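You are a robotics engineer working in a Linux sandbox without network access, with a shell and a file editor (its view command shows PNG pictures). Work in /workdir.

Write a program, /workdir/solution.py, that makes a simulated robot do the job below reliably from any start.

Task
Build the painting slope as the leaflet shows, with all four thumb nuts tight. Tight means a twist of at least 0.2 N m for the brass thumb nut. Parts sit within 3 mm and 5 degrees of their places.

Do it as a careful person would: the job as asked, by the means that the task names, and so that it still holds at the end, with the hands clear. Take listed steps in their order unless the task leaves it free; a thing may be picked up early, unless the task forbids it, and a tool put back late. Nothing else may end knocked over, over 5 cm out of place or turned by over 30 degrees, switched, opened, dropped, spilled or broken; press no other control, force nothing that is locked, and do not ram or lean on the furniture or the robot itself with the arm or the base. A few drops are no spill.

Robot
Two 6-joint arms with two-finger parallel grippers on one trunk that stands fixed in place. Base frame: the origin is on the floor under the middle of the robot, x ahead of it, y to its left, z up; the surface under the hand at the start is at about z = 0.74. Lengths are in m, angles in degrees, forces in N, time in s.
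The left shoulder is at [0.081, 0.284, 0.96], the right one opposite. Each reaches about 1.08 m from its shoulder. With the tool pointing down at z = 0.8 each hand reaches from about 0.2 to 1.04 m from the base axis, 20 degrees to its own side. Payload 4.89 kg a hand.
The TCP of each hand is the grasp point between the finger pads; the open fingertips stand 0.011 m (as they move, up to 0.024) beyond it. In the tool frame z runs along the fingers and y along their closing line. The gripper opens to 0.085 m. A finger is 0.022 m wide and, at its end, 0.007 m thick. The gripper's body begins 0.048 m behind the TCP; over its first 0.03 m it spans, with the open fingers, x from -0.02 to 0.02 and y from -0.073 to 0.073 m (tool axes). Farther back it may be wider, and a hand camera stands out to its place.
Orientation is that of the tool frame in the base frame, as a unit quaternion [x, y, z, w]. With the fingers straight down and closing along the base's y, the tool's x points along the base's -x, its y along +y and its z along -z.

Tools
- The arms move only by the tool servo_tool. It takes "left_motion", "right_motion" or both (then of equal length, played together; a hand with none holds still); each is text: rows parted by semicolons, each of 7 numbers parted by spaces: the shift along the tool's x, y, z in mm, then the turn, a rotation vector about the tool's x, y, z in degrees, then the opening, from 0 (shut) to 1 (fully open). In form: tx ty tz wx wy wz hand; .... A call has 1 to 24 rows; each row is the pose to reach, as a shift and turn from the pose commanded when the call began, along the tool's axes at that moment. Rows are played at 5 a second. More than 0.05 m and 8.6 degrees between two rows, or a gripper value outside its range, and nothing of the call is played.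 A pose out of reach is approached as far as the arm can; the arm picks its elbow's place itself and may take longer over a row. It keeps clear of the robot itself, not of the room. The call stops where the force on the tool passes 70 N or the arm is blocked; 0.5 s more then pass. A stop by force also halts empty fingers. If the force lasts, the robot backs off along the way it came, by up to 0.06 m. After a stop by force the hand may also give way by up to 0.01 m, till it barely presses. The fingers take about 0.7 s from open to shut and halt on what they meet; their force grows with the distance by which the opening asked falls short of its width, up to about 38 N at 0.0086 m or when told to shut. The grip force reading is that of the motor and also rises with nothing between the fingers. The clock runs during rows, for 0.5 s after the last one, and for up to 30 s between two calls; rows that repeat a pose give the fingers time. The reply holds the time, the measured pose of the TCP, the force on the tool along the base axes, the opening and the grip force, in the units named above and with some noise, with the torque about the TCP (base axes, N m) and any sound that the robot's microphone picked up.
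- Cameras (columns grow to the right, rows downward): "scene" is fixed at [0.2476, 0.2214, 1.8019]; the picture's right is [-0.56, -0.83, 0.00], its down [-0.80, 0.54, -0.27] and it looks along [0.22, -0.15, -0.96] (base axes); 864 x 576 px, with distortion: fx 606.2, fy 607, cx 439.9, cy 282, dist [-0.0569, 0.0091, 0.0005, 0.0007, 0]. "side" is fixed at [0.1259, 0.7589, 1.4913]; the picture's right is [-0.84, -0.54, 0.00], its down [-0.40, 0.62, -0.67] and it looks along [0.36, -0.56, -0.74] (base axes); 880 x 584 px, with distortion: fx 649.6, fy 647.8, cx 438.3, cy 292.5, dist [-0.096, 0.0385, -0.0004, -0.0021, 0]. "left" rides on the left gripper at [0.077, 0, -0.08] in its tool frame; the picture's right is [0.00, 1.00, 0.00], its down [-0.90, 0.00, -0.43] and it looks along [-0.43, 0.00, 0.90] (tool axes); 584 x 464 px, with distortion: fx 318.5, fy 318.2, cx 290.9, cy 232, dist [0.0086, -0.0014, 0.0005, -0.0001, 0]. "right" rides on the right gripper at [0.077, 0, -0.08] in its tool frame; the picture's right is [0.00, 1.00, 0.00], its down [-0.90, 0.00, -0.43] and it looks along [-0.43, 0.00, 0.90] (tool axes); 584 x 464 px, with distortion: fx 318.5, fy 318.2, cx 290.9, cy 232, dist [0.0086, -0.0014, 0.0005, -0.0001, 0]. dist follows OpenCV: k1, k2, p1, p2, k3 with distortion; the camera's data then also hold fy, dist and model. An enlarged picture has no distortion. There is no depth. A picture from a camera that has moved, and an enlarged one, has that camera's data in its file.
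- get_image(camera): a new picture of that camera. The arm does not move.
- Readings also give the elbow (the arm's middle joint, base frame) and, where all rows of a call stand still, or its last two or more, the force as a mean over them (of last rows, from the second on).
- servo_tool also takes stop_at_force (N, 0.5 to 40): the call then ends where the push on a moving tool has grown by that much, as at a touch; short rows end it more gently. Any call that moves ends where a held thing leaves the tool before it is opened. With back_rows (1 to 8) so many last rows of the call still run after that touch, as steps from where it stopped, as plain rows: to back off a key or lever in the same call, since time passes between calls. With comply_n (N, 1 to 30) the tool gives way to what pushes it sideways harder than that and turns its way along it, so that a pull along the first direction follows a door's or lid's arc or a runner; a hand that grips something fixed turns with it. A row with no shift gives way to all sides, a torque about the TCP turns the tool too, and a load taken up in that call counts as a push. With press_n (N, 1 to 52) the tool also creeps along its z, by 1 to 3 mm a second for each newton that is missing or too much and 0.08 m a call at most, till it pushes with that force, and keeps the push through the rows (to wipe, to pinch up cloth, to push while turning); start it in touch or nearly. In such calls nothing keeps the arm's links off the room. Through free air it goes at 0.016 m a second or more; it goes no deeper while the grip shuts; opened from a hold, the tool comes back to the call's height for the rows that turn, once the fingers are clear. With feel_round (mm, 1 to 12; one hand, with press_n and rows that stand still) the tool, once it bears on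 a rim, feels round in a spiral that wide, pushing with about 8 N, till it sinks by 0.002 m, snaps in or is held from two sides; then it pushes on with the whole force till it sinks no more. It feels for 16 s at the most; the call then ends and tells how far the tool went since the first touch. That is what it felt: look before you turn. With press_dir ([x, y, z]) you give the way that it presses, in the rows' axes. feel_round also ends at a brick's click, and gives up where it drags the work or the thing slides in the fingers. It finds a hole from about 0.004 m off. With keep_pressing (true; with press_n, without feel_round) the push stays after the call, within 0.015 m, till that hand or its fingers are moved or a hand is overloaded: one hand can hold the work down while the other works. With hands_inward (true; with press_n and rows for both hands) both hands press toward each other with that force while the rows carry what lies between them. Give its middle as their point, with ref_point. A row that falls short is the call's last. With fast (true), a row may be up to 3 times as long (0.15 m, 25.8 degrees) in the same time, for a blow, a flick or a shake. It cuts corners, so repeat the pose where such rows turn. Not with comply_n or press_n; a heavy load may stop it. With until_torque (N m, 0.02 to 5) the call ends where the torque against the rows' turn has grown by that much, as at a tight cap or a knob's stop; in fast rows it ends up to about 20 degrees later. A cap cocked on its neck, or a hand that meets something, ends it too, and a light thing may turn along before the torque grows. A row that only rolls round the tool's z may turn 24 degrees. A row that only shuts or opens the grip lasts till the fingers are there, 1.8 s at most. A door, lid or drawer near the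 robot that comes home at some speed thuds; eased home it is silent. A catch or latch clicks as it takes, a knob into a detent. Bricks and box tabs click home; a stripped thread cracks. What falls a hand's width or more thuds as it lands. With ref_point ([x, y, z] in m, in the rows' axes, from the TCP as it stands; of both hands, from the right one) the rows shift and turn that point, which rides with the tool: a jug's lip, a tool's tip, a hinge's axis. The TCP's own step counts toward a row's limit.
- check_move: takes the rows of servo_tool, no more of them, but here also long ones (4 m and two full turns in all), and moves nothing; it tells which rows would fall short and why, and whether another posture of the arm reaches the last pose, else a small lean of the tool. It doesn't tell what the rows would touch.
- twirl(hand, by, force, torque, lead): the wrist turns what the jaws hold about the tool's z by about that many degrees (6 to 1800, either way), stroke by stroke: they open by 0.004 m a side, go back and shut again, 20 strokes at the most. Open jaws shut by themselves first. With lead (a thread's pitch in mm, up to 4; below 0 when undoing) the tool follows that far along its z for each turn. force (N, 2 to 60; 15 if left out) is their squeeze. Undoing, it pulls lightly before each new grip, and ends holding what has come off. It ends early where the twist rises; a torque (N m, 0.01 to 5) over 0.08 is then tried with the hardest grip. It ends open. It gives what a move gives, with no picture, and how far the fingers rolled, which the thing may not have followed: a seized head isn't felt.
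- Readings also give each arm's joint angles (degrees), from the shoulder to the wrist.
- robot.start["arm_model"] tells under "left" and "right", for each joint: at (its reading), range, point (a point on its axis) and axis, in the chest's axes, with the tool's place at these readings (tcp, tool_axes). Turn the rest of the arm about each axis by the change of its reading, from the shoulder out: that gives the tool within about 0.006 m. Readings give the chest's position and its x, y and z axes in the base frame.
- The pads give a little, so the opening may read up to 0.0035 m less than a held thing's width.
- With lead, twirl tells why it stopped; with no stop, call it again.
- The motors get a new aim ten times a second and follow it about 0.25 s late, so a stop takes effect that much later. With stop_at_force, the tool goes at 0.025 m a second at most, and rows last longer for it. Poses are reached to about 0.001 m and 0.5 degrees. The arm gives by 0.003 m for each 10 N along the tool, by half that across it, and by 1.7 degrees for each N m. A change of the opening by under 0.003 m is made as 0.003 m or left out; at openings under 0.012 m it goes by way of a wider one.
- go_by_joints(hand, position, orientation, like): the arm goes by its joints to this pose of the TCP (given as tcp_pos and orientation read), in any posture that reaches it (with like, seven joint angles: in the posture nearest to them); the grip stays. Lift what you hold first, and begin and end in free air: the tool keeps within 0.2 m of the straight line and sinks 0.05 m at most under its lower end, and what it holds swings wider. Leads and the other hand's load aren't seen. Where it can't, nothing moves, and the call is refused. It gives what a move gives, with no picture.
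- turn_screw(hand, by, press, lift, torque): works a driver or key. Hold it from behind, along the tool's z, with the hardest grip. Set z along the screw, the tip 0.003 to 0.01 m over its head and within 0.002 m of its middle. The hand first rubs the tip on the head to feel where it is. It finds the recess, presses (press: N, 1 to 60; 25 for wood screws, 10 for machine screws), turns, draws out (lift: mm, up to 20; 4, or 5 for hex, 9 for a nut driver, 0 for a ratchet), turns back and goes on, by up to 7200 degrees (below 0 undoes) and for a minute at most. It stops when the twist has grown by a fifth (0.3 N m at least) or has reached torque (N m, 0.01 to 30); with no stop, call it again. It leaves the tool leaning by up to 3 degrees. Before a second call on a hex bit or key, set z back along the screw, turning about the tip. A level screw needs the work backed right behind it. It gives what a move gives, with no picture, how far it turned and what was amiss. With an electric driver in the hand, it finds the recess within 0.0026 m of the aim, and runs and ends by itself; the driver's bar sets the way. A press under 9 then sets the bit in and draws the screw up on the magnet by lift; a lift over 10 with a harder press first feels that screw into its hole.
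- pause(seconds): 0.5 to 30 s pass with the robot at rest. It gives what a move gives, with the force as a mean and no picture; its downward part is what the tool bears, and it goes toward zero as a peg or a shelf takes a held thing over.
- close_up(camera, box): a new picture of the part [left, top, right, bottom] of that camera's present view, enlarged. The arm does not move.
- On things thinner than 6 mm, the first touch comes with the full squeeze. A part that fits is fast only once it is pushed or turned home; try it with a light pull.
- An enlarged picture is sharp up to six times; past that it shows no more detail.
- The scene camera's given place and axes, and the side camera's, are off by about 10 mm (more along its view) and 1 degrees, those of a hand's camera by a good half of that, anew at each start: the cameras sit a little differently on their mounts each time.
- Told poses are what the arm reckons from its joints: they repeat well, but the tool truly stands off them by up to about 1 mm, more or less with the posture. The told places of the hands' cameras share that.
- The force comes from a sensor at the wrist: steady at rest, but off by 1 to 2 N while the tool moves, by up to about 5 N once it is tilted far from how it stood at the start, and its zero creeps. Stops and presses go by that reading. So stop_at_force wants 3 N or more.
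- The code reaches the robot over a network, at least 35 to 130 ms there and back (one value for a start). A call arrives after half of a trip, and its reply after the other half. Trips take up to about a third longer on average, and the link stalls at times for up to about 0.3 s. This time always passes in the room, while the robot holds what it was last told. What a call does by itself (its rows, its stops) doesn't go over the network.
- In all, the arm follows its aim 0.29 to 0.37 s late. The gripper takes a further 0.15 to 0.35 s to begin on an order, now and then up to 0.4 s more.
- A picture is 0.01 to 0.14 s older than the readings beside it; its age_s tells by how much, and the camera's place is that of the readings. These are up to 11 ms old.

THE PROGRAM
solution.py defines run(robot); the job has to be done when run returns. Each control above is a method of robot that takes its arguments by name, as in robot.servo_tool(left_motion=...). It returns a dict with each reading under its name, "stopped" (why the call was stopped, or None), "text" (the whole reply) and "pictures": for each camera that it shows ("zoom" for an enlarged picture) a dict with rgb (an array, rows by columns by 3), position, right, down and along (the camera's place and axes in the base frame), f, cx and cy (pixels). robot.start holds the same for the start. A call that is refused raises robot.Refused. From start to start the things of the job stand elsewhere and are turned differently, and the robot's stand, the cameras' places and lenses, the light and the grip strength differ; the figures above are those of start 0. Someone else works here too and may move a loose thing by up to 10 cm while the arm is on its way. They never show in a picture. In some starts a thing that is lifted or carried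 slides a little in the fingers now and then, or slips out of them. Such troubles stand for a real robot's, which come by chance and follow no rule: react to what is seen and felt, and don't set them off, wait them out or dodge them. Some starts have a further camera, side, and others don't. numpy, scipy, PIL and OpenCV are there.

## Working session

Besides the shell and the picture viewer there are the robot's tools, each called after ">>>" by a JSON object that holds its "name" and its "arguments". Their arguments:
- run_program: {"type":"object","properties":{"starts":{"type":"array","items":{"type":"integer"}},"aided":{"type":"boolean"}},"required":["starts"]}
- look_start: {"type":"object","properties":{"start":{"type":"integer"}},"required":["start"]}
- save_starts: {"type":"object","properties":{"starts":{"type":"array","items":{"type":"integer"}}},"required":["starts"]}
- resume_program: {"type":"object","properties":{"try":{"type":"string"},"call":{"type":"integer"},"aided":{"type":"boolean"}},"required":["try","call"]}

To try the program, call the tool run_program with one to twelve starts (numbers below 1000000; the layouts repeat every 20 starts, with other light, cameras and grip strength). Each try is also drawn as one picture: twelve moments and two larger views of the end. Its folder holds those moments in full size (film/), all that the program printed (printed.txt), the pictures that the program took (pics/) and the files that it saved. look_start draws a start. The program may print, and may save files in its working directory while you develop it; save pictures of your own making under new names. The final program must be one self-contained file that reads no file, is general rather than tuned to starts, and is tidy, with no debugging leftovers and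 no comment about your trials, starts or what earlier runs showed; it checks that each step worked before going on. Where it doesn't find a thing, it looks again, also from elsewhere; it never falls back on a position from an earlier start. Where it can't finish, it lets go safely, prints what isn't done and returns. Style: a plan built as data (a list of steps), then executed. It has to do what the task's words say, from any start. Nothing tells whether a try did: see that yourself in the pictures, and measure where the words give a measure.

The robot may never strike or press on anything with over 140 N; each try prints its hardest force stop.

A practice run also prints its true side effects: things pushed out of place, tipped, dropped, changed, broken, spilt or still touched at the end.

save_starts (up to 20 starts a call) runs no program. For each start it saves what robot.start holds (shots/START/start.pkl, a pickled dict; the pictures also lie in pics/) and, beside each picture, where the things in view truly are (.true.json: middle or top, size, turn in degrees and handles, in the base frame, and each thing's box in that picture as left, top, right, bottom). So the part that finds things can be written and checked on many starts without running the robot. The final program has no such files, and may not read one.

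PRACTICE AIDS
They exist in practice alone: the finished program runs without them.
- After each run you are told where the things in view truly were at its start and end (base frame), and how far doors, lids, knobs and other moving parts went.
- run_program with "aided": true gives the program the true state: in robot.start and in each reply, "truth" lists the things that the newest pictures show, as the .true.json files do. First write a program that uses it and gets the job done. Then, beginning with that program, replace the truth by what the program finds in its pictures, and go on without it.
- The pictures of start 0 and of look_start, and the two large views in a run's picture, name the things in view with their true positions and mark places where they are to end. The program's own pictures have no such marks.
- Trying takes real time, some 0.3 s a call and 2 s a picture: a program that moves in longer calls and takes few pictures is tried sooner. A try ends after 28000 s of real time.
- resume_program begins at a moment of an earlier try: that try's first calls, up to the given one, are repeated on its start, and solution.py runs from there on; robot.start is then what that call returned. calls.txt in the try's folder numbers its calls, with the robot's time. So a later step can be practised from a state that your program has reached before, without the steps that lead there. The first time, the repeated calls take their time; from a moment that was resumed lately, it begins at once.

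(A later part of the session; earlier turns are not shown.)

```bash
cd /workdir; cat src/d_find.py; grep -nE "note\(|checkpoint|build: drop|open\(|pickle|truth" solution.py
```

```text
from c_hand import *  # build: drop


# ---------------------------------------------------------------- finding things

TABLE = 740.0
GRID_CORNER, GRID_STEP, GRID_SIZE = np.array([250, -600, TABLE]), np.array([2.5, 2.5, 4]), (320, 520, 32)
MATERIALS = ("beech", "walnut", "brass", "table", "paper")
BATCH = 5000                     # places that are worked on at once, to spare memory


def ramp(values, zero, one):
    return np.clip((values - zero) / (one - zero), 0, 1)


def astray(mat, places):
    """0 for places on or near the mat, up to 1 for those well off it, where other things stand."""
    return ramp(mat.clearance(np.c_[places[:, :2], np.full(len(places), TABLE)]), 40, 90) if mat else 0


def materials(rgb):
    """How much each pixel looks like each of MATERIALS; colours are taken against the grey ones."""
    red, green, blue = np.moveaxis(np.log(rgb + 8), -1, 0)
    tones = np.dstack([red - green + 0.05, green - blue + 0.05, green - 4.85])
    grey = (abs(tones) < (0.12, 0.15, 0.4)).all(axis=-1)
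    red, yellow, light = np.moveaxis(tones - (np.median(tones[grey], axis=0) if grey.any() else 0), -1, 0)
    hue = red / np.sqrt(np.maximum(yellow, 0.02))
    golden = ramp(yellow, 0.13, 0.2) * ramp(red, -0.04, 0.01)
    return np.dstack([golden * ramp(hue, 0.6, 0.52) * ramp(light, -0.8, -0.45),
                      ramp(red, 0.05, 0.11) * ramp(hue, 0.5, 0.56),
                      golden * ramp(hue, 0.38, 0.31),
                      ramp(red - yellow, -0.1, -0.2) * ramp(red, 0, -0.05),
                      ramp(light, 0.05, 0.2) * ramp(red + yellow, 0.02, 0.08) * ramp(yellow, 0.2, 0.14)])


def known_edges(view, things):
    """Where the top view shows edges of these things."""
    mask, eye = np.zeros(2 * np.array(GRID_SIZE[:2]), np.uint8), view.pose[:3, 3]
    for thing in things:
        points, tangents, _ = thing.shape.edges_from(apply(inv(thing.pose), eye))
        seen = view.sees(apply(thing.pose, points), things)
        rays = apply(thing.pose, points[seen, None] + tangents[seen, None] * [[-3], [3]]) - eye
        ends = (eye + rays * (TABLE - eye[2]) / rays[..., 2:] - GRID_CORNER) * 2 / GRID_STEP
        cv2.polylines(mask, ends[..., 1::-1].round().astype(np.int32), False, 1, 3)
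    return mask


def top_view(view, known, table):
    """The picture laid on the table's plane at twice the grid's fineness: weight, new edges, materials.

    The layers are bytes; edges are shifted up by half their range.
    """
    first_row = GRID_CORNER + np.outer(np.arange(2 * GRID_SIZE[1]), Y) * GRID_STEP / 2
    rows = np.outer(np.arange(2 * GRID_SIZE[0]), X) * GRID_STEP / 2
    pixels = np.array([view.project(first_row + row).astype(np.float32) for row in rows])
    points = first_row[::4] + rows[::4, None]
    leaflet = [thing for thing in known if thing.shape is LEAFLET]       # its drawings look like parts
    seen = view.sees(points.reshape(-1, 3), leaflet).reshape(points.shape[:2])
    seen = cv2.erode(np.kron(seen, np.ones((4, 4), np.float32)), np.ones((9, 9))) * table
    stuff = cv2.remap(materials(view.smooth / np.float32(256)), pixels, None, cv2.INTER_LINEAR)
    slope = steepness = 0
    for tone in (*cv2.split(np.log(view.colours(pixels) + 20)), 0.3 * stuff[..., MATERIALS.index("table")]):
        square = (np.gradient(tone, axis=0) + 1j * np.gradient(tone, axis=1)) ** 2
        slope, steepness = slope + square, steepness + abs(square)
    edge = -slope / (steepness + 0.06 ** 2) * (1 - known_edges(view, known))
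    return np.dstack([cv2.convertScaleAbs(cv2.GaussianBlur(layer * seen, (0, 0), 1.0), alpha=254)
                      for layer in (1, (1 + edge.real) / 2, (1 + edge.imag) / 2, *np.moveaxis(stuff, -1, 0))])


class Pattern:
    """What shows from above of a shape that rests in one way: level edges, and points inside it."""

    def __init__(self, shape, material, roll=0, highest=105, steepest=40):
        self.shape, self.material = shape, MATERIALS.index(material)
        self.highest, self.steepest = TABLE + highest, steepest
        turned = spin(X, roll) @ shift(*-shape.middle)
        self.rest = shift(z=-apply(turned, shape.corners)[:, 2].min()) @ turned
        eye = apply(inv(self.rest), (0, 0, 5000))
        points, tangents, _ = shape.edges_from(eye)
        shown = ~shape.hides(eye, points, grow=-0.02)
        points, tangents = apply(self.rest, points), tangents @ self.rest[:3, :3].T
        shown &= (abs(tangents[:, 2]) < 0.5) & (points[:, 2] < 110)
        shown[shown] = [points[i, 2] > points[shown][near, 2].max() - 1 for i, near in zip(
            np.flatnonzero(shown), cKDTree(points[shown, :2]).query_ball_point(points[shown, :2], 1))]
        some = np.random.default_rng(0).permutation(np.flatnonzero(shown))[:80]
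        self.points, self.directions = points[some], (unit(tangents[some, :2]) @ (1, 1j)) ** 2
        inner = apply(self.rest, shape.inner)
        self.inner = inner[inner[:, 2] < 110][:40]


class Survey:
    """Overview pictures, stacked into a grid: at its true height a thing shows alike in all of them."""

    def __init__(self, views, seed, known=(), table=1):
        self.views, self.random = views, np.random.default_rng(seed)
        self.mat = next((thing for thing in known if thing.shape is MAT), None)
        self.edges = np.zeros(GRID_SIZE, np.complex64)
        self.stuff = np.zeros((*GRID_SIZE, len(MATERIALS)), np.uint8)
        tops = [top_view(view, known, table) for view in views]
        for level in range(GRID_SIZE[2]):
            total = np.zeros((*GRID_SIZE[:2], 3 + len(MATERIALS)), np.float32)
            for view, top in zip(views, tops):
                x, y, z = (view.pose[:3, 3] - GRID_CORNER) / GRID_STEP
                scale = z / (z - level)
                warp = 2 * np.array([[scale, 0, y * (1 - scale)], [0, scale, x * (1 - scale)]])
                total += cv2.warpAffine(top, warp, GRID_SIZE[1::-1], flags=cv2.INTER_LINEAR | cv2.WARP_INVERSE_MAP)
            total /= np.maximum(total[..., :1], 254)
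            self.edges[:, :, level] = 2 * (total[..., 1] + 1j * total[..., 2]) - (1 + 1j) * total[..., 0]
            self.stuff[1:-1, 1:-1, level] = 255 * np.clip(total[1:-1, 1:-1, 3:], 0, 1)

    @staticmethod
    def moved(points, places):
        """The x, y and z of the points at each place; a place is x, y, z, heading and rise."""
        x, y, z, turn, rise = places.T[..., None].astype(np.float32)
        along, across, up = np.moveaxis(points, -1, 0).astype(np.float32)
        raised = (along + 1j * up) * np.exp(1j * np.radians(rise))
        flat = (raised.real + 1j * across) * np.exp(1j * np.radians(turn))
        return x + flat.real, y + flat.imag, z + raised.imag

    def cells(self, points, places):
        axes = zip(self.moved(points, places), GRID_CORNER.tolist(), GRID_STEP.tolist(), GRID_SIZE)
        return tuple(np.clip(((values - corner) / step + 0.5).astype(np.int16), 0, size - 1)
                     for values, corner, step, size in axes)

    def filled(self, points, material, places):
        return self.stuff[..., material][self.cells(points, places)].mean(axis=1) / 255

    def score(self, pattern, places):
        if len(places) > BATCH:
            return np.concatenate([self.score(pattern, part) for part in np.array_split(places, 2)])
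        expected = pattern.directions * np.exp(2j * np.radians(places[:, 3:4]))
        edges = (self.edges[self.cells(pattern.points, places)] * expected.conj()).real.mean(axis=1)
        usual = (1 - 0.15 * ramp(places[:, 2], TABLE + 10, TABLE + 20) - 0.1 * ramp(abs(places[:, 4]), 0, 4)
                 - 0.4 * astray(self.mat, places))
        return self.filled(pattern.inner, pattern.material, places) * (edges + 0.1) * usual

    def rises(self, cells, headings):
        """For cells on edges that run at these headings: how steeply each edge seems to climb."""
        ways = np.exp(1j * np.radians(headings))
        runs = self.random.choice((-1, 1), len(ways)) * self.random.uniform(30, 100, len(ways))
        further = cells[:, :2] + np.c_[(runs * ways).real, (runs * ways).imag] / GRID_STEP[:2]
        x, y = np.clip(further.round().astype(int), 0, np.array(GRID_SIZE[:2]) - 1).T
        levels = (self.edges[x, y] * ways[:, None].conj() ** 2).real.argmax(axis=1)
        return np.degrees(np.arctan((levels - cells[:, 2]) * GRID_STEP[2] / runs))

    def draws(self, pattern, cells):
        """Random places at which an edge of the pattern lies on these cells' edges; every other one is level."""
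        random, places = self.random, np.zeros((len(cells), 5))
        which = random.integers(len(pattern.points), size=len(cells))
        turns = np.angle(self.edges[tuple(cells.T)] / pattern.directions[which], deg=True) / 2
        places[:, 3] = turns + random.choice((0, 180), len(cells))
        places[::2, 4] = self.rises(cells[::2], places[::2, 3]).clip(-pattern.steepest, pattern.steepest)
        places[:, :3] = GRID_CORNER + cells * GRID_STEP - np.hstack(self.moved(pattern.points[which, None], places))
        lowest = places[:, 2] - abs(np.sin(np.radians(places[:, 4]))) * abs(pattern.points[:, 0]).max()
        places = places[(lowest > TABLE - 6) & (places[:, 2] < pattern.highest + 3)]
        return places[self.filled(random.choice(pattern.inner, (len(places), 6)), pattern.material, places) > 0.3]

    def edge_cells(self, material, batches=30):
        """Batches of random cells, most of them on sharp edges of things of the material."""
        sharp = np.array([abs(row) > 0.15 for row in self.edges])
        sharp[0, 0] = True
        chances = (abs(self.edges[sharp]) - 0.15) ** 2 * (self.stuff[..., material][sharp] / 255 + 0.01)
        cells = self.random.choice(np.flatnonzero(sharp), (batches, BATCH), p=chances / chances.sum())
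        return np.stack(np.unravel_index(cells, GRID_SIZE), axis=-1)

    def search(self, pattern, count):
        """The places where the pattern fits best, by random draws that then climb."""
        random, size = self.random, abs(pattern.points[:, :2]).max()
        places = np.concatenate([self.draws(pattern, cells) for cells in self.edge_cells(pattern.material)])
        for keep, rounds, step in ((1200, 2, 6), (400, 4, 5), (150, 8, 4), (3 * count, 12, 3)):
            places = self.best(pattern, places, keep, 60 / step)
            for _ in range(rounds):
                moves = random.normal(size=(len(places), 20, 5)) * (size / 15, 1, 1, np.degrees(1 / size), 0.4)
                moves *= step * random.choice((0, 0, 0.3, 1), moves.shape)
                flat = (moves[..., :2] @ (1, 1j)) * np.exp(1j * np.radians(places[:, 3:4]))
                moves[..., 0], moves[..., 1], moves[:, 0] = flat.real, flat.imag, 0
                tries = places[:, None] + moves
                tries[..., 2] = np.clip(tries[..., 2], TABLE - 3, pattern.highest)
                scores = self.score(pattern, tries.reshape(-1, 5)).reshape(len(places), 20)
                places = tries[np.arange(len(places)), scores.argmax(axis=1)]
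        return self.best(pattern, places, count, 14)

    def best(self, pattern, places, count, apart_by):
        """The best places, no two of which lie near each other and rise alike."""
        places = places[np.argsort(-self.score(pattern, places))][:20 * count]
        climbs = 2 * places[:, 4] * np.exp(1j * np.radians(places[:, 3]))
        keys = np.c_[places[:, :2], climbs.real, climbs.imag]
        tree, taken, kept = cKDTree(keys), np.zeros(len(places), bool), []
        for index, key in enumerate(keys):
            if not taken[index] and len(kept) < count:
                kept.append(index)
                taken[tree.query_ball_point(key, apart_by)] = True
        return places[kept]

    def carve(self, thing):
        """Takes a thing that has been found out of the grid."""
        cells = (thing.surface - GRID_CORNER) / GRID_STEP
        low, high = np.clip([cells.min(axis=0) - 2, cells.max(axis=0) + 3], 0, GRID_SIZE).astype(int)
        for level in range(low[2], high[2]):
            cells = np.mgrid[low[0]:high[0], low[1]:high[1], level:level + 1].reshape(3, -1)
            inside = thing.clearance(GRID_CORNER + cells.T * GRID_STEP) < 2
            self.stuff[tuple(cells[:, inside])] = 0

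    def confine(self, material, low, high):
        """Forgets the material outside a rectangle of the table."""
        (near, right), (far, left) = (([low, high] - GRID_CORNER[:2]) / GRID_STEP[:2]).astype(int).clip(0)
        layer = self.stuff[..., MATERIALS.index(material)]
        layer[:near] = layer[far:] = layer[:, :right] = layer[:, left:] = 0

    def table_top(self, mat):
        """A mask for top views that leaves out the floor; it reaches a little onto tables that adjoin."""
        bare = (self.stuff[:, :, 0, MATERIALS.index("table")] > 200).astype(np.uint8)
        _, labels, stats, _ = cv2.connectedComponentsWithStats(bare)
        cells = np.r_[np.argwhere(bare & (stats[labels, cv2.CC_STAT_AREA] > 500)),
                      ((apply(mat.pose, MAT.corners) - GRID_CORNER) / GRID_STEP)[:, :2]]
        aside = (0, 200 / GRID_STEP[1])
        hull = cv2.convexHull((2 * np.r_[cells - aside, cells + aside][:, ::-1]).astype(np.int32))
        return cv2.erode(cv2.fillConvexPoly(np.zeros(2 * np.array(bare.shape), np.uint8), hull, 1), np.ones((3, 3)))

    def clutter(self):
        """Points on low wooden things that have not been carved out, such as the parts' holders."""
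        wood = self.stuff[:, :, 4, :2].max(axis=-1) > 215
        return GRID_CORNER + np.c_[np.argwhere(wood), np.full(wood.sum(), 4)] * GRID_STEP

    def sightings(self, patterns, count):
        """Rough things, the likeliest first; what is carved out meanwhile no longer counts."""
        found = [(pattern, place[None]) for pattern in patterns for place in self.search(pattern, count)]
        while found:
            scores = [self.score(*sighting)[0] for sighting in found]
            pattern, ((*position, turn, rise),) = found.pop(np.argmax(scores))
            if max(scores) > 0.08:
                yield Thing(pattern.shape, shift(*position) @ spin(Z, turn) @ spin(Y, -rise) @ pattern.rest)


LEAFLET_PATTERN = Pattern(LEAFLET, "paper", highest=3, steepest=0)
MAT_PATTERN = Pattern(MAT, "table", highest=3, steepest=0)
MAT_PATTERN.inner = MAT_PATTERN.points * (1.08, 1.04, 0)      # it is known by the bare table round it
BASE_PATTERN = Pattern(BASE, "beech", highest=12, steepest=0)
FAMILIES = {                     # parts that look alike from afar, and the ways that they rest
    (CHEEK,): [Pattern(CHEEK, "beech", roll, highest=70) for roll in (0, 90, -90)],
    (SLAT,): [Pattern(SLAT, "beech", roll) for roll in (0, 90)],
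    (TIE, RAIL, LEDGE): [Pattern(RAIL, "walnut"), Pattern(LEDGE, "walnut"),
                         *(Pattern(TIE, "walnut", roll) for roll in (0, 90))],
    (NUT,): [Pattern(NUT, "brass", roll, steepest=0) for roll in (0, 90)],
}
SURE, GOOD, LIKELY = 0.7, 0.55, 0.45       # merits of a fit


def family_of(shape):
    return next(family for family in FAMILIES if shape in family)


def postures(rough, shape, fine):
    """Turns in which a part may lie that was seen roughly; fine adds more that lean on something."""
    if shape is CHEEK:
        return [rough.pose, rough.pose @ spin(Z, 180)]
    if shape is NUT:
        leaning = [(turn, lean) for turn in range(0, 360, 60) for lean in (90, 35, 145)[:1 + 2 * fine]]
        leaning += [(turn, 90) for turn in range(30, 360, 60)] * fine
        return [spin(Z, turn) @ spin(X, lean) for turn, lean in [(0, 0), (0, 180)] + leaning]
    along = rough.pose[:3, 0]
    level = frame(along, np.cross(along, np.cross(Z, along)))
    leans = (0, 15, -15, 30, -30, 45) if fine else (0, 25, -25)
    return [level @ spin(X, roll + lean) for lean in leans for roll in range(0, 360 if shape is TIE else 180, 90)]


def variations(thing):
    """Poses near one that fits only in part: a nut tipped each way, a long part slid, pitched or rolled."""
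    if thing.shape is NUT:
        return [thing.pose @ spin(Z, turn) @ spin(X, lean) for turn in range(0, 360, 60) for lean in (25, 50)]
    level = unit(np.cross(Z, thing.pose[:3, 0])) @ thing.pose[:3, :3]
    return [thing.pose @ move for way in (1, -1)
            for move in (*(shift(way * slide) for slide in (7, 18, 30)), spin(level, way * 3), spin(X, way * 15))]


def ground(mat, points, margin=0.0):
    """The height of the mat or the bare table under the points."""
    local = apply(inv(mat.pose), points)
    return np.where((abs(local[..., :2]) < MAT.corners.max(axis=0)[:2] + margin).all(axis=-1), TABLE + 9, TABLE)


def appraise(guess, views, blockers, mat):
    """The thing as the pictures show it, with a merit up to 1: less if it floats, sinks in or is hidden."""
    spread = {NUT: (2, 2, 2, 10, 10, 1), CHEEK: (3, 2, 3, 2, 1.5, 1)}.get(guess.shape, (2.5, 2, 2, 5, 1.5, 1))
    found = fit(guess.shape, guess.pose, views, spread, blockers)
    thing = Thing(guess.shape, found.pose)
    afloat = min(abs((thing.surface[:, 2] - ground(mat, thing.surface, -2)).min()),
                 *(max(distance(thing, other), 0) for other in blockers))
    inner = apply(thing.pose, thing.shape.inner)
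    inside = np.mean(np.min([inner[:, 2] - ground(mat, inner, -2) + 2,
                             *(other.clearance(inner) for other in blockers)], axis=0) < 0)
    merit = (found.score * (0.8 + 0.2 * found.marks) * ramp(found.count / len(thing.shape.points), 0, 0.4)
             - np.interp(afloat, (2, 12, 25, 40), (0, 0.15, 0.15, 0.35)) - 3 * max(inside - 0.04, 0))
    if DEBUG: note('   ', guess.shape.name, angle(found.pose[:3, 2], Z), found.score, found.marks, found.count / len(thing.shape.points), afloat, inside, merit)  # build: drop
    return thing, merit


def recognise(rough, shapes, views, blockers, mat, fine=False):
    """Which of the shapes lies about where the rough thing does, and how; with its merit."""
    guesses = [rough] * (rough.shape in shapes)
    for turns in itertools.zip_longest(*(postures(rough, shape, fine) for shape in shapes)):
        for guess in (Thing(shape, turn) for shape, turn in zip(shapes, turns) if turn is not None):
            lift = rough.surface[:, 2].max() - guess.surface[:, 2].max()
            guesses.append(Thing(guess.shape, shift(*(rough.middle - guess.middle)[:2], lift) @ guess.pose))
    results = []
    for guess in guesses:
        results.append(appraise(guess, views, blockers, mat))
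        if guess.shape is not NUT and results[-1][1] > 0.85:
            break
    for _ in range(3):
        thing, merit = max(results, key=lambda result: result[1])
        if not LIKELY - 0.1 < merit < SURE + 0.05:
            break
        results += [appraise(Thing(thing.shape, near), views, blockers, mat) for near in variations(thing)]
        if max(merit for _, merit in results) < merit + 0.03:
            break
    return max(results, key=lambda result: result[1])


def best_views(thing, views, blockers, count=3):
    """The views that show the most of the thing."""
    def worth(view):
        return view.sees(thing.surface[::3], blockers).mean() / norm(view.pose[:3, 3] - thing.middle)
    return sorted(views, key=worth)[-count:]


def find_parts(survey, wanted, blockers, mat):
    """The likeliest thing for each shape in wanted, as far as the survey shows any; each with its merit."""
    parts = []
    for family, patterns in FAMILIES.items():
        shapes, found = [shape for shape in wanted if shape in family], []
        for rough in itertools.islice(survey.sightings(patterns, len(shapes) + 10), len(shapes) + 9 if shapes else 0):
            others = [*blockers, *(thing for thing, _ in parts + found)]
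            views = best_views(rough, survey.views, others)
            thing, merit = recognise(rough, list(dict.fromkeys(shapes)), views, others, mat)
            merit -= 0.2 * astray(mat, thing.middle[None])[0]
            if DEBUG: note('  cand', thing.shape.name, rough.middle, thing.middle, angle(thing.pose[:3, 2], Z), merit)  # build: drop
            if merit > LIKELY:
                survey.carve(thing)
                found.append((thing, merit))
            if sum(merit > SURE for _, merit in found) == len(shapes):
                break
        parts += sorted(found, key=lambda result: -result[1])[:len(shapes)]
    return parts


def fit_mount(base, views):
    """Corrects how the views' camera sits on its hand, together with the base that they show."""
    camera, tries = views[0].camera, []
    level = shift(*base.pose[:2, 3], TABLE + 27) @ spin(Z, heading(base.pose[:3, 0]))
    for start in np.r_[np.zeros((1, 3)), 6 * np.eye(3), -6 * np.eye(3)]:
        camera.mount = shift(*start)
        found = fit(BASE, level, views, (5, 5, 2, 0.7, 0.7, 1), mount_spread=(4, 4, 6, 0.5, 0.5, 0.5))
        found = fit(BASE, found.pose, views, (2, 2, 2, 0.5, 0.5, 0.5), mount_spread=(2, 2, 2, 0.3, 0.3, 0.3))
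        tries.append((found, camera.mount))
        if found.score > 0.9:
            break
    found, camera.mount = max(tries, key=lambda result: result[0].score)
    return found


def find_fixture(survey, pattern, spread, blockers=()):
    """The base, the mat or the leaflet, its x axis away from the robot; with the fit's score."""
    found = []
    for rough in itertools.islice(survey.sightings([pattern], 8), 3):
        result = fit(rough.shape, rough.pose, survey.views, spread, blockers)
        found.append((result.score, Thing(rough.shape, result.pose)))
    score, thing = max(found, key=lambda pair: pair[0], default=(0, None))
    if thing and thing.pose[0, 0] < 0:
        thing.pose = thing.pose @ shift(*thing.shape.middle) @ spin(Z, 180) @ shift(*-thing.shape.middle)
    return thing, score
DEBUG = 0  # build: drop
np.set_printoptions(precision=2, suppress=True, linewidth=170)  # build: drop
def note(*a): print(*(round(float(x), 2) if isinstance(x, (float, np.floating)) else x for x in a))  # build: drop
```

>>> {"name": "run_program", "arguments": {"starts": [627,628,629,630,631,632,633,634,635,636]}}

```text
start 627: the program ran to its end; ended at 2074 s after 525 calls; force stops 0; side effects: none; picture: runs/038_start627/film.png
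truly, at the start (base frame, m): slope base middle [0.752, -0.018, 0.757], turned 93.0 degrees; sloping cheek middle [0.65, -0.17, 0.793], turned -90.0 degrees; sloping cheek middle [0.65, -0.225, 0.793], turned -90.0 degrees; notched tie bar middle [0.65, -0.275, 0.761], turned 0.0 degrees; beech slat middle [0.64, 0.168, 0.753], turned 0.0 degrees; beech slat middle [0.64, 0.217, 0.753], turned 0.0 degrees; beech slat middle [0.64, 0.266, 0.753], turned 0.0 degrees; beech slat middle [0.64, 0.315, 0.753], turned 0.0 degrees; beech slat middle [0.64, 0.364, 0.753], turned 0.0 degrees; thick ledge middle [0.512, 0.022, 0.761], turned 84.0 degrees; thin rail middle [0.462, 0.005, 0.755], turned -90.0 degrees; brass thumb nut middle [0.5, -0.33, 0.756], turned 90.0 degrees; brass thumb nut middle [0.743, -0.329, 0.756], turned 27.0 degrees; brass thumb nut middle [0.605, -0.368, 0.756], turned 0.0 degrees; brass thumb nut middle [0.795, -0.318, 0.749], turned 89.0 degrees; grey drawing board middle [0.61, 0.01, 0.748], turned -90.0 degrees
truly, at the end (base frame, m): slope base middle [0.754, -0.018, 0.757], turned 92.0 degrees; sloping cheek middle [0.758, -0.108, 0.799], turned -88.0 degrees; sloping cheek middle [0.752, 0.072, 0.799], turned -88.0 degrees; notched tie bar middle [0.768, -0.018, 0.787], turned -88.0 degrees; beech slat middle [0.7, -0.021, 0.791], turned -88.0 degrees; beech slat middle [0.727, -0.019, 0.797], turned -88.0 degrees; beech slat middle [0.753, -0.018, 0.804], turned -88.0 degrees; beech slat middle [0.78, -0.017, 0.811], turned -88.0 degrees; beech slat middle [0.806, -0.016, 0.817], turned -88.0 degrees; thick ledge middle [0.673, -0.021, 0.795], turned -88.0 degrees; thin rail middle [0.837, -0.015, 0.822], turned -88.0 degrees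; brass thumb nut middle [0.677, -0.111, 0.814], turned 117.0 degrees; brass thumb nut middle [0.841, -0.105, 0.835], turned 53.0 degrees; brass thumb nut middle [0.67, 0.069, 0.814], turned 27.0 degrees; brass thumb nut middle [0.834, 0.075, 0.835], turned 101.0 degrees; clear pane middle [0.605, -0.645, 0.777], turned -90.0 degrees
cheek 1: in place
cheek 2: in place
tie bar: in place
slat 1: in place
slat 2: in place
slat 3: in place
slat 4: in place
slat 5: in place
thin rail: in place
thick ledge: in place
thumb nut 1: in place
thumb nut 2: in place
thumb nut 3: in place
thumb nut 4: in place
The painting slope is built.

start 628: the program ran to its end; ended at 1703 s after 497 calls; force stops 0; side effects: none; picture: runs/038_start628/film.png
truly, at the start (base frame, m): slope base middle [0.615, 0.105, 0.758], turned -90.0 degrees; sloping cheek middle [0.6, -0.07, 0.793], turned -90.0 degrees; sloping cheek middle [0.6, -0.125, 0.793], turned -90.0 degrees; notched tie bar middle [0.6, -0.175, 0.761], turned 0.0 degrees; beech slat middle [0.59, 0.268, 0.753], turned 0.0 degrees; beech slat middle [0.59, 0.317, 0.753], turned 0.0 degrees; beech slat middle [0.59, 0.366, 0.753], turned 0.0 degrees; beech slat middle [0.59, 0.415, 0.753], turned 0.0 degrees; beech slat middle [0.59, 0.464, 0.753], turned 0.0 degrees; thick ledge middle [0.465, 0.105, 0.761], turned -90.0 degrees; thin rail middle [0.41, -0.124, 0.755], turned -89.0 degrees; brass thumb nut middle [0.45, -0.23, 0.756], turned 90.0 degrees; brass thumb nut middle [0.46, -0.122, 0.756], turned 107.0 degrees; brass thumb nut middle [0.588, -0.24, 0.756], turned -15.0 degrees; brass thumb nut middle [0.718, -0.22, 0.756], turned 60.0 degrees; grey drawing board middle [0.56, 0.11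, 0.748], turned -90.0 degrees
truly, at the end (base frame, m): slope base middle [0.615, 0.105, 0.758], turned -90.0 degrees; sloping cheek middle [0.615, 0.195, 0.8], turned -90.0 degrees; sloping cheek middle [0.615, 0.015, 0.8], turned -90.0 degrees; notched tie bar middle [0.629, 0.105, 0.789], turned 90.0 degrees; beech slat middle [0.561, 0.105, 0.791], turned -90.0 degrees; beech slat middle [0.587, 0.105, 0.798], turned -90.0 degrees; beech slat middle [0.613, 0.105, 0.805], turned -90.0 degrees; beech slat middle [0.64, 0.105, 0.812], turned -90.0 degrees; beech slat middle [0.666, 0.105, 0.819], turned -90.0 degrees; thick ledge middle [0.533, 0.105, 0.795], turned -90.0 degrees; thin rail middle [0.697, 0.105, 0.825], turned -90.0 degrees; brass thumb nut middle [0.533, 0.015, 0.814], turned 112.0 degrees; brass thumb nut middle [0.533, 0.195, 0.814], turned 126.0 degrees; brass thumb nut middle [0.697, 0.015, 0.838], turned 10.0 degrees; brass thumb nut middle [0.697, 0.195, 0.838], turned 76.0 degrees; clear pane middle [0.555, -0.545, 0.777], turned -90.0 degrees
cheek 1: in place
cheek 2: in place
tie bar: in place
slat 1: in place
slat 2: in place
slat 3: in place
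slat 4: in place
slat 5: in place
thin rail: in place
thick ledge: in place
thumb nut 1: in place
thumb nut 2: in place
thumb nut 3: in place
thumb nut 4: in place
The painting slope is built.

start 629: the program ran to its end; ended at 1790 s after 538 calls; force stops 0; side effects: none; picture: runs/038_start629/film.png
truly, at the start (base frame, m): slope base middle [0.565, 0.105, 0.758], turned -90.0 degrees; sloping cheek middle [0.55, -0.07, 0.793], turned -90.0 degrees; sloping cheek middle [0.55, -0.125, 0.793], turned -90.0 degrees; notched tie bar middle [0.695, -0.177, 0.752], turned -91.0 degrees; beech slat middle [0.54, 0.268, 0.753], turned 0.0 degrees; beech slat middle [0.54, 0.317, 0.753], turned 0.0 degrees; beech slat middle [0.54, 0.366, 0.753], turned 0.0 degrees; beech slat middle [0.628, 0.514, 0.744], turned 4.0 degrees; beech slat middle [0.54, 0.464, 0.753], turned 0.0 degrees; thick ledge middle [0.415, 0.105, 0.761], turned -90.0 degrees; thin rail middle [0.342, 0.18, 0.755], turned 88.0 degrees; brass thumb nut middle [0.4, -0.23, 0.756], turned 90.0 degrees; brass thumb nut middle [0.458, -0.164, 0.756], turned 90.0 degrees; brass thumb nut middle [0.528, -0.267, 0.756], turned -141.0 degrees; brass thumb nut middle [0.339, -0.201, 0.756], turned 128.0 degrees; grey drawing board middle [0.51, 0.11, 0.748], turned -90.0 degrees
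truly, at the end (base frame, m): slope base middle [0.564, 0.105, 0.758], turned -90.0 degrees; sloping cheek middle [0.564, 0.195, 0.8], turned -90.0 degrees; sloping cheek middle [0.565, 0.016, 0.8], turned -90.0 degrees; notched tie bar middle [0.577, 0.105, 0.789], turned -90.0 degrees; beech slat middle [0.536, 0.106, 0.798], turned -90.0 degrees; beech slat middle [0.589, 0.106, 0.812], turned -90.0 degrees; beech slat middle [0.562, 0.106, 0.805], turned -90.0 degrees; beech slat middle [0.51, 0.105, 0.791], turned -90.0 degrees; beech slat middle [0.615, 0.106, 0.819], turned -90.0 degrees; thick ledge middle [0.482, 0.105, 0.795], turned -90.0 degrees; thin rail middle [0.646, 0.105, 0.825], turned -90.0 degrees; brass thumb nut middle [0.482, 0.195, 0.814], turned 111.0 degrees; brass thumb nut middle [0.647, 0.016, 0.838], turned 120.0 degrees; brass thumb nut middle [0.646, 0.195, 0.838], turned -123.0 degrees; brass thumb nut middle [0.483, 0.015, 0.814], turned 149.0 degrees; blue painting shirt middle [0.545, 0.65, 0.77], its own corners (two of the hem, then the upper outer ends) [[0.622, 0.629, 0.742], [0.556, 0.679, 0.744], [0.557, 0.736, 0.741], [0.6, 0.561, 0.741]], the middle of its top edge [0.446, 0.675, 0.749], 18% lying open
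cheek 1: in place
cheek 2: in place
tie bar: in place
slat 1: in place
slat 2: in place
slat 3: in place
slat 4: in place
slat 5: in place
thin rail: in place
thick ledge: in place
thumb nut 1: in place
thumb nut 2: in place
thumb nut 3: the nut is no longer where it was seen
thumb nut 3: in place
thumb nut 4: in place
The painting slope is built.

start 630: the program ran to its end; ended at 858 s after 356 calls; force stops 0; side effects: none; picture: runs/038_start630/film.png
truly, at the start (base frame, m): slope base middle [0.72, 0.084, 0.758], turned 93.0 degrees; sloping cheek middle [0.7, -0.07, 0.793], turned -90.0 degrees; sloping cheek middle [0.7, -0.125, 0.793], turned -90.0 degrees; notched tie bar middle [0.7, -0.175, 0.761], turned 0.0 degrees; beech slat middle [0.564, 0.255, 0.753], turned 1.0 degrees; beech slat middle [0.69, 0.317, 0.753], turned 0.0 degrees; beech slat middle [0.69, 0.366, 0.753], turned 0.0 degrees; beech slat middle [0.69, 0.415, 0.753], turned 0.0 degrees; beech slat middle [0.743, 0.479, 0.753], turned 164.0 degrees; thick ledge middle [0.565, 0.105, 0.761], turned -90.0 degrees; thin rail middle [0.512, 0.105, 0.755], turned -90.0 degrees; brass thumb nut middle [0.55, -0.23, 0.756], turned 90.0 degrees; brass thumb nut middle [0.569, -0.136, 0.756], turned -133.0 degrees; brass thumb nut middle [0.652, -0.255, 0.756], turned -122.0 degrees; brass thumb nut middle [0.509, -0.087, 0.756], turned -69.0 degrees; grey drawing board middle [0.66, 0.11, 0.748], turned -90.0 degrees
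truly, at the end (base frame, m): slope base middle [0.72, 0.084, 0.758], turned 93.0 degrees; sloping cheek middle [0.715, 0.174, 0.8], turned -87.0 degrees; sloping cheek middle [0.725, -0.006, 0.8], turned -87.0 degrees; notched tie bar middle [0.6, 0.12, 0.754], turned -87.0 degrees; beech slat middle [0.564, 0.255, 0.753], turned 0.0 degrees; beech slat middle [0.69, 0.317, 0.753], turned 0.0 degrees; beech slat middle [0.69, 0.366, 0.753], turned 0.0 degrees; beech slat middle [0.69, 0.415, 0.753], turned 0.0 degrees; beech slat middle [0.743, 0.479, 0.753], turned 164.0 degrees; thick ledge middle [0.564, 0.105, 0.761], turned -90.0 degrees; thin rail middle [0.512, 0.105, 0.755], turned -90.0 degrees; brass thumb nut middle [0.55, -0.23, 0.756], turned 90.0 degrees; brass thumb nut middle [0.568, -0.135, 0.756], turned -128.0 degrees; brass thumb nut middle [0.652, -0.255, 0.756], turned -122.0 degrees; brass thumb nut middle [0.509, -0.087, 0.756], turned -69.0 degrees; clear pane middle [0.655, -0.545, 0.777], turned -90.0 degrees
cheek 1: in place
cheek 2: in place
tie bar: the right arm was stopped: stopped in row 1 (right hand): the held thing left the tool; the commanded pose is now the measured one
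tie bar: the fingers missed the tie bar
tie bar: the fingers met something beside the tie bar
tie bar: the right arm was stopped: stopped in row 1 (left hand): the held thing left the tool; the commanded pose is now the measured one
tie bar: there is no free place for the tie bar
tie bar: there is no free place for the tie bar
tie bar: there is no free place for the tie bar
tie bar: there is no free place for the tie bar
tie bar: there is no free place for the tie bar
tie bar: there is no free place for the tie bar
Not done: tie bar, slat 1, slat 2, slat 3, slat 4, slat 5, thin rail, thick ledge, thumb nut 1, thumb nut 2, thumb nut 3, thumb nut 4

start 631: the program ran to its end; ended at 1944 s after 604 calls; force stops 0; side effects: none; picture: runs/038_start631/film.png
truly, at the start (base frame, m): slope base middle [0.715, 0.105, 0.758], turned -90.0 degrees; sloping cheek middle [0.7, -0.07, 0.793], turned -90.0 degrees; sloping cheek middle [0.7, -0.125, 0.793], turned -90.0 degrees; notched tie bar middle [0.743, -0.176, 0.761], turned 0.0 degrees; beech slat middle [0.724, 0.267, 0.753], turned -6.0 degrees; beech slat middle [0.607, 0.314, 0.753], turned 179.0 degrees; beech slat middle [0.803, 0.365, 0.753], turned -3.0 degrees; beech slat middle [0.69, 0.415, 0.753], turned 0.0 degrees; beech slat middle [0.756, 0.493, 0.753], turned -173.0 degrees; thick ledge middle [0.565, 0.105, 0.761], turned -90.0 degrees; thin rail middle [0.512, 0.105, 0.755], turned -90.0 degrees; brass thumb nut middle [0.55, -0.23, 0.756], turned 90.0 degrees; brass thumb nut middle [0.795, -0.28, 0.749], turned -60.0 degrees; brass thumb nut middle [0.682, -0.219, 0.756], turned -172.0 degrees; brass thumb nut middle [0.51, -0.042, 0.756], turned -20.0 degrees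; grey drawing board middle [0.66, 0.11, 0.748], turned -90.0 degrees
truly, at the end (base frame, m): slope base middle [0.715, 0.105, 0.758], turned -90.0 degrees; sloping cheek middle [0.715, 0.195, 0.8], turned -90.0 degrees; sloping cheek middle [0.715, 0.015, 0.8], turned -90.0 degrees; notched tie bar middle [0.728, 0.105, 0.789], turned 90.0 degrees; beech slat middle [0.687, 0.104, 0.798], turned -90.0 degrees; beech slat middle [0.713, 0.104, 0.805], turned 90.0 degrees; beech slat middle [0.766, 0.105, 0.819], turned -90.0 degrees; beech slat middle [0.661, 0.105, 0.791], turned -90.0 degrees; beech slat middle [0.74, 0.105, 0.812], turned 90.0 degrees; thick ledge middle [0.633, 0.105, 0.795], turned -90.0 degrees; thin rail middle [0.797, 0.104, 0.825], turned -90.0 degrees; brass thumb nut middle [0.633, 0.015, 0.814], turned 112.0 degrees; brass thumb nut middle [0.797, 0.195, 0.838], turned -43.0 degrees; brass thumb nut middle [0.797, 0.015, 0.838], turned -145.0 degrees; brass thumb nut middle [0.633, 0.195, 0.814], turned 8.0 degrees; clear pane middle [0.655, -0.545, 0.777], turned -90.0 degrees
cheek 1: in place
cheek 2: in place
tie bar: in place
slat 1: the left arm was stopped: stopped in row 20 (left hand): the held thing left the tool; the commanded pose is now the measured one
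slat 1: in place
slat 2: in place
slat 3: in place
slat 4: in place
slat 5: the slat is not where it was seen
slat 5: in place
thin rail: in place
thick ledge: in place
thumb nut 1: in place
thumb nut 2: in place
thumb nut 3: in place
thumb nut 4: in place
The painting slope is built.

start 632: the program ran to its end; ended at 1606 s after 480 calls; force stops 0; side effects: none; picture: runs/038_start632/film.png
truly, at the start (base frame, m): slope base middle [0.649, 0.025, 0.757], turned -5.0 degrees; sloping cheek middle [0.599, -0.175, 0.793], turned -89.0 degrees; sloping cheek middle [0.6, -0.23, 0.793], turned -89.0 degrees; notched tie bar middle [0.601, -0.28, 0.761], turned 1.0 degrees; beech slat middle [0.586, 0.162, 0.753], turned 1.0 degrees; beech slat middle [0.586, 0.211, 0.753], turned 1.0 degrees; beech slat middle [0.585, 0.26, 0.753], turned 1.0 degrees; beech slat middle [0.585, 0.309, 0.753], turned 1.0 degrees; beech slat middle [0.584, 0.358, 0.753], turned 1.0 degrees; thick ledge middle [0.463, -0.002, 0.761], turned -89.0 degrees; thin rail middle [0.41, -0.002, 0.755], turned -89.0 degrees; brass thumb nut middle [0.451, -0.337, 0.756], turned 91.0 degrees; brass thumb nut middle [0.656, -0.336, 0.756], turned 95.0 degrees; brass thumb nut middle [0.581, -0.336, 0.756], turned 91.0 degrees; brass thumb nut middle [0.389, -0.302, 0.756], turned -13.0 degrees; grey drawing board middle [0.558, 0.004, 0.748], turned -89.0 degrees
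truly, at the end (base frame, m): slope base middle [0.648, 0.019, 0.757], turned -6.0 degrees; sloping cheek middle [0.738, 0.009, 0.798], turned -6.0 degrees; sloping cheek middle [0.559, 0.029, 0.8], turned -6.0 degrees; notched tie bar middle [0.65, 0.032, 0.788], turned -6.0 degrees; beech slat middle [0.643, -0.035, 0.79], turned -6.0 degrees; beech slat middle [0.646, -0.009, 0.797], turned -6.0 degrees; beech slat middle [0.649, 0.017, 0.804], turned -6.0 degrees; beech slat middle [0.652, 0.043, 0.811], turned -6.0 degrees; beech slat middle [0.655, 0.069, 0.818], turned -6.0 degrees; thick ledge middle [0.64, -0.062, 0.794], turned 174.0 degrees; thin rail middle [0.658, 0.1, 0.824], turned -6.0 degrees; brass thumb nut middle [0.729, -0.072, 0.812], turned 106.0 degrees; brass thumb nut middle [0.747, 0.091, 0.836], turned 103.0 degrees; brass thumb nut middle [0.55, -0.053, 0.814], turned 106.0 degrees; brass thumb nut middle [0.569, 0.11, 0.838], turned -5.0 degrees; clear pane middle [0.555, -0.645, 0.777], turned -90.0 degrees
cheek 1: in place
cheek 2: in place
tie bar: in place
slat 1: in place
slat 2: in place
slat 3: in place
slat 4: in place
slat 5: in place
thin rail: in place
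thick ledge: in place
thumb nut 1: in place
thumb nut 2: in place
thumb nut 3: in place
thumb nut 4: in place
The painting slope is built.

start 633: the program ran to its end; ended at 1645 s after 477 calls; force stops 0; side effects: none; picture: runs/038_start633/film.png
truly, at the start (base frame, m): slope base middle [0.659, -0.057, 0.758], turned 20.0 degrees; sloping cheek middle [0.6, -0.22, 0.793], turned -90.0 degrees; sloping cheek middle [0.6, -0.275, 0.793], turned -90.0 degrees; notched tie bar middle [0.6, -0.325, 0.761], turned 0.0 degrees; beech slat middle [0.59, 0.118, 0.753], turned 0.0 degrees; beech slat middle [0.664, 0.36, 0.744], turned -178.0 degrees; beech slat middle [0.498, 0.2, 0.753], turned -5.0 degrees; beech slat middle [0.59, 0.265, 0.753], turned 0.0 degrees; beech slat middle [0.59, 0.314, 0.753], turned 0.0 degrees; thick ledge middle [0.465, -0.045, 0.761], turned -90.0 degrees; thin rail middle [0.412, -0.045, 0.755], turned -90.0 degrees; brass thumb nut middle [0.45, -0.38, 0.756], turned 90.0 degrees; brass thumb nut middle [0.678, -0.429, 0.749], turned 19.0 degrees; brass thumb nut middle [0.568, -0.394, 0.756], turned -62.0 degrees; brass thumb nut middle [0.694, -0.37, 0.756], turned 69.0 degrees; grey drawing board middle [0.56, -0.04, 0.748], turned -90.0 degrees
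truly, at the end (base frame, m): slope base middle [0.659, -0.056, 0.758], turned 20.0 degrees; sloping cheek middle [0.574, -0.088, 0.8], turned -160.0 degrees; sloping cheek middle [0.743, -0.025, 0.8], turned -160.0 degrees; notched tie bar middle [0.663, -0.069, 0.789], turned 20.0 degrees; beech slat middle [0.649, -0.03, 0.798], turned 20.0 degrees; beech slat middle [0.64, -0.006, 0.791], turned -160.0 degrees; beech slat middle [0.676, -0.104, 0.819], turned 20.0 degrees; beech slat middle [0.658, -0.055, 0.805], turned 20.0 degrees; beech slat middle [0.667, -0.08, 0.812], turned 20.0 degrees; thick ledge middle [0.63, 0.021, 0.795], turned -160.0 degrees; thin rail middle [0.686, -0.133, 0.825], turned -160.0 degrees; brass thumb nut middle [0.546, -0.011, 0.814], turned 118.0 degrees; brass thumb nut middle [0.771, -0.102, 0.838], turned 99.0 degrees; brass thumb nut middle [0.714, 0.052, 0.814], turned -32.0 degrees; brass thumb nut middle [0.603, -0.165, 0.838], turned 103.0 degrees; clear pane middle [0.555, -0.695, 0.777], turned -90.0 degrees
cheek 1: in place
cheek 2: in place
tie bar: in place
slat 1: in place
slat 2: in place
slat 3: in place
slat 4: in place
slat 5: in place
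thin rail: in place
thick ledge: in place
thumb nut 1: in place
thumb nut 2: in place
thumb nut 3: in place
thumb nut 4: in place
The painting slope is built.

start 634: the program ran to its end; ended at 2025 s after 649 calls; force stops 0; side effects: none; picture: runs/038_start634/film.png
truly, at the start (base frame, m): slope base middle [0.66, 0.1, 0.758], turned -90.0 degrees; sloping cheek middle [0.646, -0.075, 0.793], turned -90.0 degrees; sloping cheek middle [0.646, -0.13, 0.793], turned -90.0 degrees; notched tie bar middle [0.647, -0.18, 0.761], turned 0.0 degrees; beech slat middle [0.634, 0.263, 0.753], turned 0.0 degrees; beech slat middle [0.633, 0.312, 0.753], turned 0.0 degrees; beech slat middle [0.633, 0.361, 0.753], turned 0.0 degrees; beech slat middle [0.633, 0.41, 0.753], turned 0.0 degrees; beech slat middle [0.633, 0.459, 0.753], turned 0.0 degrees; thick ledge middle [0.51, 0.099, 0.761], turned -90.0 degrees; thin rail middle [0.457, 0.098, 0.755], turned -90.0 degrees; brass thumb nut middle [0.497, -0.236, 0.756], turned 90.0 degrees; brass thumb nut middle [0.484, -0.107, 0.756], turned 80.0 degrees; brass thumb nut middle [0.615, -0.23, 0.756], turned -114.0 degrees; brass thumb nut middle [0.692, -0.253, 0.756], turned 148.0 degrees; grey drawing board middle [0.605, 0.104, 0.748], turned -90.0 degrees
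truly, at the end (base frame, m): slope base middle [0.658, 0.098, 0.758], turned -90.0 degrees; sloping cheek middle [0.658, 0.188, 0.8], turned -90.0 degrees; sloping cheek middle [0.658, 0.009, 0.8], turned -90.0 degrees; notched tie bar middle [0.671, 0.098, 0.789], turned 90.0 degrees; beech slat middle [0.63, 0.098, 0.798], turned -90.0 degrees; beech slat middle [0.656, 0.098, 0.805], turned -90.0 degrees; beech slat middle [0.682, 0.099, 0.812], turned 90.0 degrees; beech slat middle [0.709, 0.098, 0.819], turned -90.0 degrees; beech slat middle [0.604, 0.098, 0.791], turned -90.0 degrees; thick ledge middle [0.575, 0.099, 0.795], turned -90.0 degrees; thin rail middle [0.739, 0.098, 0.825], turned -90.0 degrees; brass thumb nut middle [0.576, 0.009, 0.814], turned 114.0 degrees; brass thumb nut middle [0.576, 0.188, 0.814], turned 100.0 degrees; brass thumb nut middle [0.74, 0.009, 0.838], turned -81.0 degrees; brass thumb nut middle [0.74, 0.188, 0.838], turned 160.0 degrees; clear pane middle [0.605, -0.545, 0.777], turned -90.0 degrees
cheek 1: in place
cheek 2: in place
tie bar: in place
slat 1: in place
slat 2: the slat did not come up
slat 2: the left arm was stopped: stopped in row 20 (left hand): the held thing left the tool; the commanded pose is now the measured one
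slat 2: in place
slat 3: in place
slat 4: in place
slat 5: in place
thin rail: in place
thick ledge: in place
thumb nut 1: in place
thumb nut 2: the left arm was stopped: stopped in row 4 (left hand): the held thing left the tool; the commanded pose is now the measured one
thumb nut 2: in place
thumb nut 3: in place
thumb nut 4: in place
The painting slope is built.

start 635: the program ran to its end; ended at 2208 s after 1054 calls; force stops 0; side effects: none; picture: runs/038_start635/film.png
truly, at the start (base frame, m): slope base middle [0.621, 0.057, 0.758], turned -90.0 degrees; sloping cheek middle [0.607, -0.118, 0.793], turned -90.0 degrees; sloping cheek middle [0.607, -0.173, 0.793], turned -90.0 degrees; notched tie bar middle [0.372, -0.331, 0.745], turned 95.0 degrees; beech slat middle [0.595, 0.22, 0.753], turned 0.0 degrees; beech slat middle [0.594, 0.269, 0.753], turned 0.0 degrees; beech slat middle [0.594, 0.318, 0.753], turned 0.0 degrees; beech slat middle [0.594, 0.367, 0.753], turned 0.0 degrees; beech slat middle [0.594, 0.416, 0.753], turned 0.0 degrees; thick ledge middle [0.471, 0.056, 0.761], turned -90.0 degrees; thin rail middle [0.418, 0.056, 0.755], turned -90.0 degrees; brass thumb nut middle [0.458, -0.279, 0.756], turned 90.0 degrees; brass thumb nut middle [0.522, -0.253, 0.756], turned 136.0 degrees; brass thumb nut middle [0.588, -0.278, 0.756], turned 90.0 degrees; brass thumb nut middle [0.63, -0.212, 0.756], turned -163.0 degrees; grey drawing board middle [0.566, 0.062, 0.748], turned -90.0 degrees
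truly, at the end (base frame, m): slope base middle [0.622, 0.057, 0.758], turned -89.0 degrees; sloping cheek middle [0.62, 0.147, 0.8], turned -89.0 degrees; sloping cheek middle [0.623, -0.033, 0.8], turned -89.0 degrees; notched tie bar middle [0.635, 0.058, 0.789], turned -89.0 degrees; beech slat middle [0.672, 0.058, 0.819], turned 91.0 degrees; beech slat middle [0.62, 0.057, 0.805], turned -89.0 degrees; beech slat middle [0.596, 0.35, 0.753], turned -1.0 degrees; beech slat middle [0.594, 0.057, 0.798], turned 91.0 degrees; beech slat middle [0.646, 0.058, 0.812], turned -89.0 degrees; thick ledge middle [0.471, 0.056, 0.761], turned -90.0 degrees; thin rail middle [0.419, 0.056, 0.755], turned -90.0 degrees; brass thumb nut middle [0.459, -0.279, 0.756], turned 90.0 degrees; brass thumb nut middle [0.522, -0.252, 0.756], turned 136.0 degrees; brass thumb nut middle [0.589, -0.278, 0.756], turned 90.0 degrees; brass thumb nut middle [0.63, -0.212, 0.756], turned -163.0 degrees; clear pane middle [0.555, -0.595, 0.777], turned -90.0 degrees
cheek 1: in place
cheek 2: in place
tie bar: in place
slat 1: the fingers missed the slat
slat 1: the slat is no longer where it was seen
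slat 1: in place
slat 2: the fingers missed the slat
slat 2: in place
slat 3: the fingers missed the slat
slat 3: the fingers missed the slat
slat 3: in place
slat 4: the fingers missed the slat
slat 4: the fingers missed the slat
slat 4: in place
slat 5: the fingers missed the slat
slat 5: the fingers missed the slat
slat 5: the fingers missed the slat
slat 5: the fingers missed the slat
slat 5: the fingers missed the slat
slat 5: the fingers missed the slat
slat 5: the fingers missed the slat
slat 5: the fingers missed the slat
slat 5: the fingers missed the slat
slat 5: the fingers missed the slat
Not done: slat 5, thin rail, thick ledge, thumb nut 1, thumb nut 2, thumb nut 3, thumb nut 4

start 636: the program ran to its end; ended at 1652 s after 494 calls; force stops 0; side effects: none; picture: runs/038_start636/film.png
truly, at the start (base frame, m): slope base middle [0.749, 0.138, 0.757], turned -82.0 degrees; sloping cheek middle [0.65, -0.02, 0.793], turned -90.0 degrees; sloping cheek middle [0.65, -0.075, 0.793], turned -90.0 degrees; notched tie bar middle [0.591, -0.105, 0.761], turned -178.0 degrees; beech slat middle [0.64, 0.318, 0.753], turned 0.0 degrees; beech slat middle [0.64, 0.367, 0.753], turned 0.0 degrees; beech slat middle [0.64, 0.416, 0.753], turned 0.0 degrees; beech slat middle [0.64, 0.465, 0.753], turned 0.0 degrees; beech slat middle [0.66, 0.545, 0.752], turned -167.0 degrees; thick ledge middle [0.515, 0.155, 0.761], turned -90.0 degrees; thin rail middle [0.462, 0.155, 0.755], turned -90.0 degrees; brass thumb nut middle [0.5, -0.18, 0.756], turned 90.0 degrees; brass thumb nut middle [0.683, -0.197, 0.756], turned -119.0 degrees; brass thumb nut middle [0.62, -0.161, 0.756], turned 99.0 degrees; brass thumb nut middle [0.784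, -0.203, 0.756], turned 132.0 degrees; grey drawing board middle [0.61, 0.16, 0.748], turned -90.0 degrees
truly, at the end (base frame, m): slope base middle [0.751, 0.138, 0.757], turned -82.0 degrees; sloping cheek middle [0.74, 0.227, 0.799], turned -83.0 degrees; sloping cheek middle [0.763, 0.049, 0.799], turned -82.0 degrees; notched tie bar middle [0.765, 0.14, 0.787], turned 98.0 degrees; beech slat middle [0.724, 0.135, 0.798], turned -82.0 degrees; beech slat middle [0.75, 0.138, 0.804], turned -82.0 degrees; beech slat middle [0.802, 0.145, 0.817], turned -82.0 degrees; beech slat middle [0.776, 0.141, 0.811], turned -82.0 degrees; beech slat middle [0.698, 0.131, 0.791], turned 98.0 degrees; thick ledge middle [0.671, 0.127, 0.795], turned -82.0 degrees; thin rail middle [0.834, 0.149, 0.822], turned -82.0 degrees; brass thumb nut middle [0.682, 0.039, 0.814], turned 106.0 degrees; brass thumb nut middle [0.845, 0.06, 0.835], turned -87.0 degrees; brass thumb nut middle [0.659, 0.217, 0.814], turned 121.0 degrees; brass thumb nut middle [0.822, 0.238, 0.836], turned 157.0 degrees; blue painting shirt middle [0.645, 0.7, 0.77], its own corners (two of the hem, then the upper outer ends) [[0.722, 0.679, 0.742], [0.656, 0.729, 0.744], [0.657, 0.786, 0.741], [0.7, 0.611, 0.741]], the middle of its top edge [0.546, 0.725, 0.749], 18% lying open
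cheek 1: in place
cheek 2: in place
tie bar: in place
slat 1: in place
slat 2: in place
slat 3: in place
slat 4: in place
slat 5: in place
thin rail: in place
thick ledge: in place
thumb nut 1: in place
thumb nut 2: in place
thumb nut 3: in place
thumb nut 4: in place
The painting slope is built.
```

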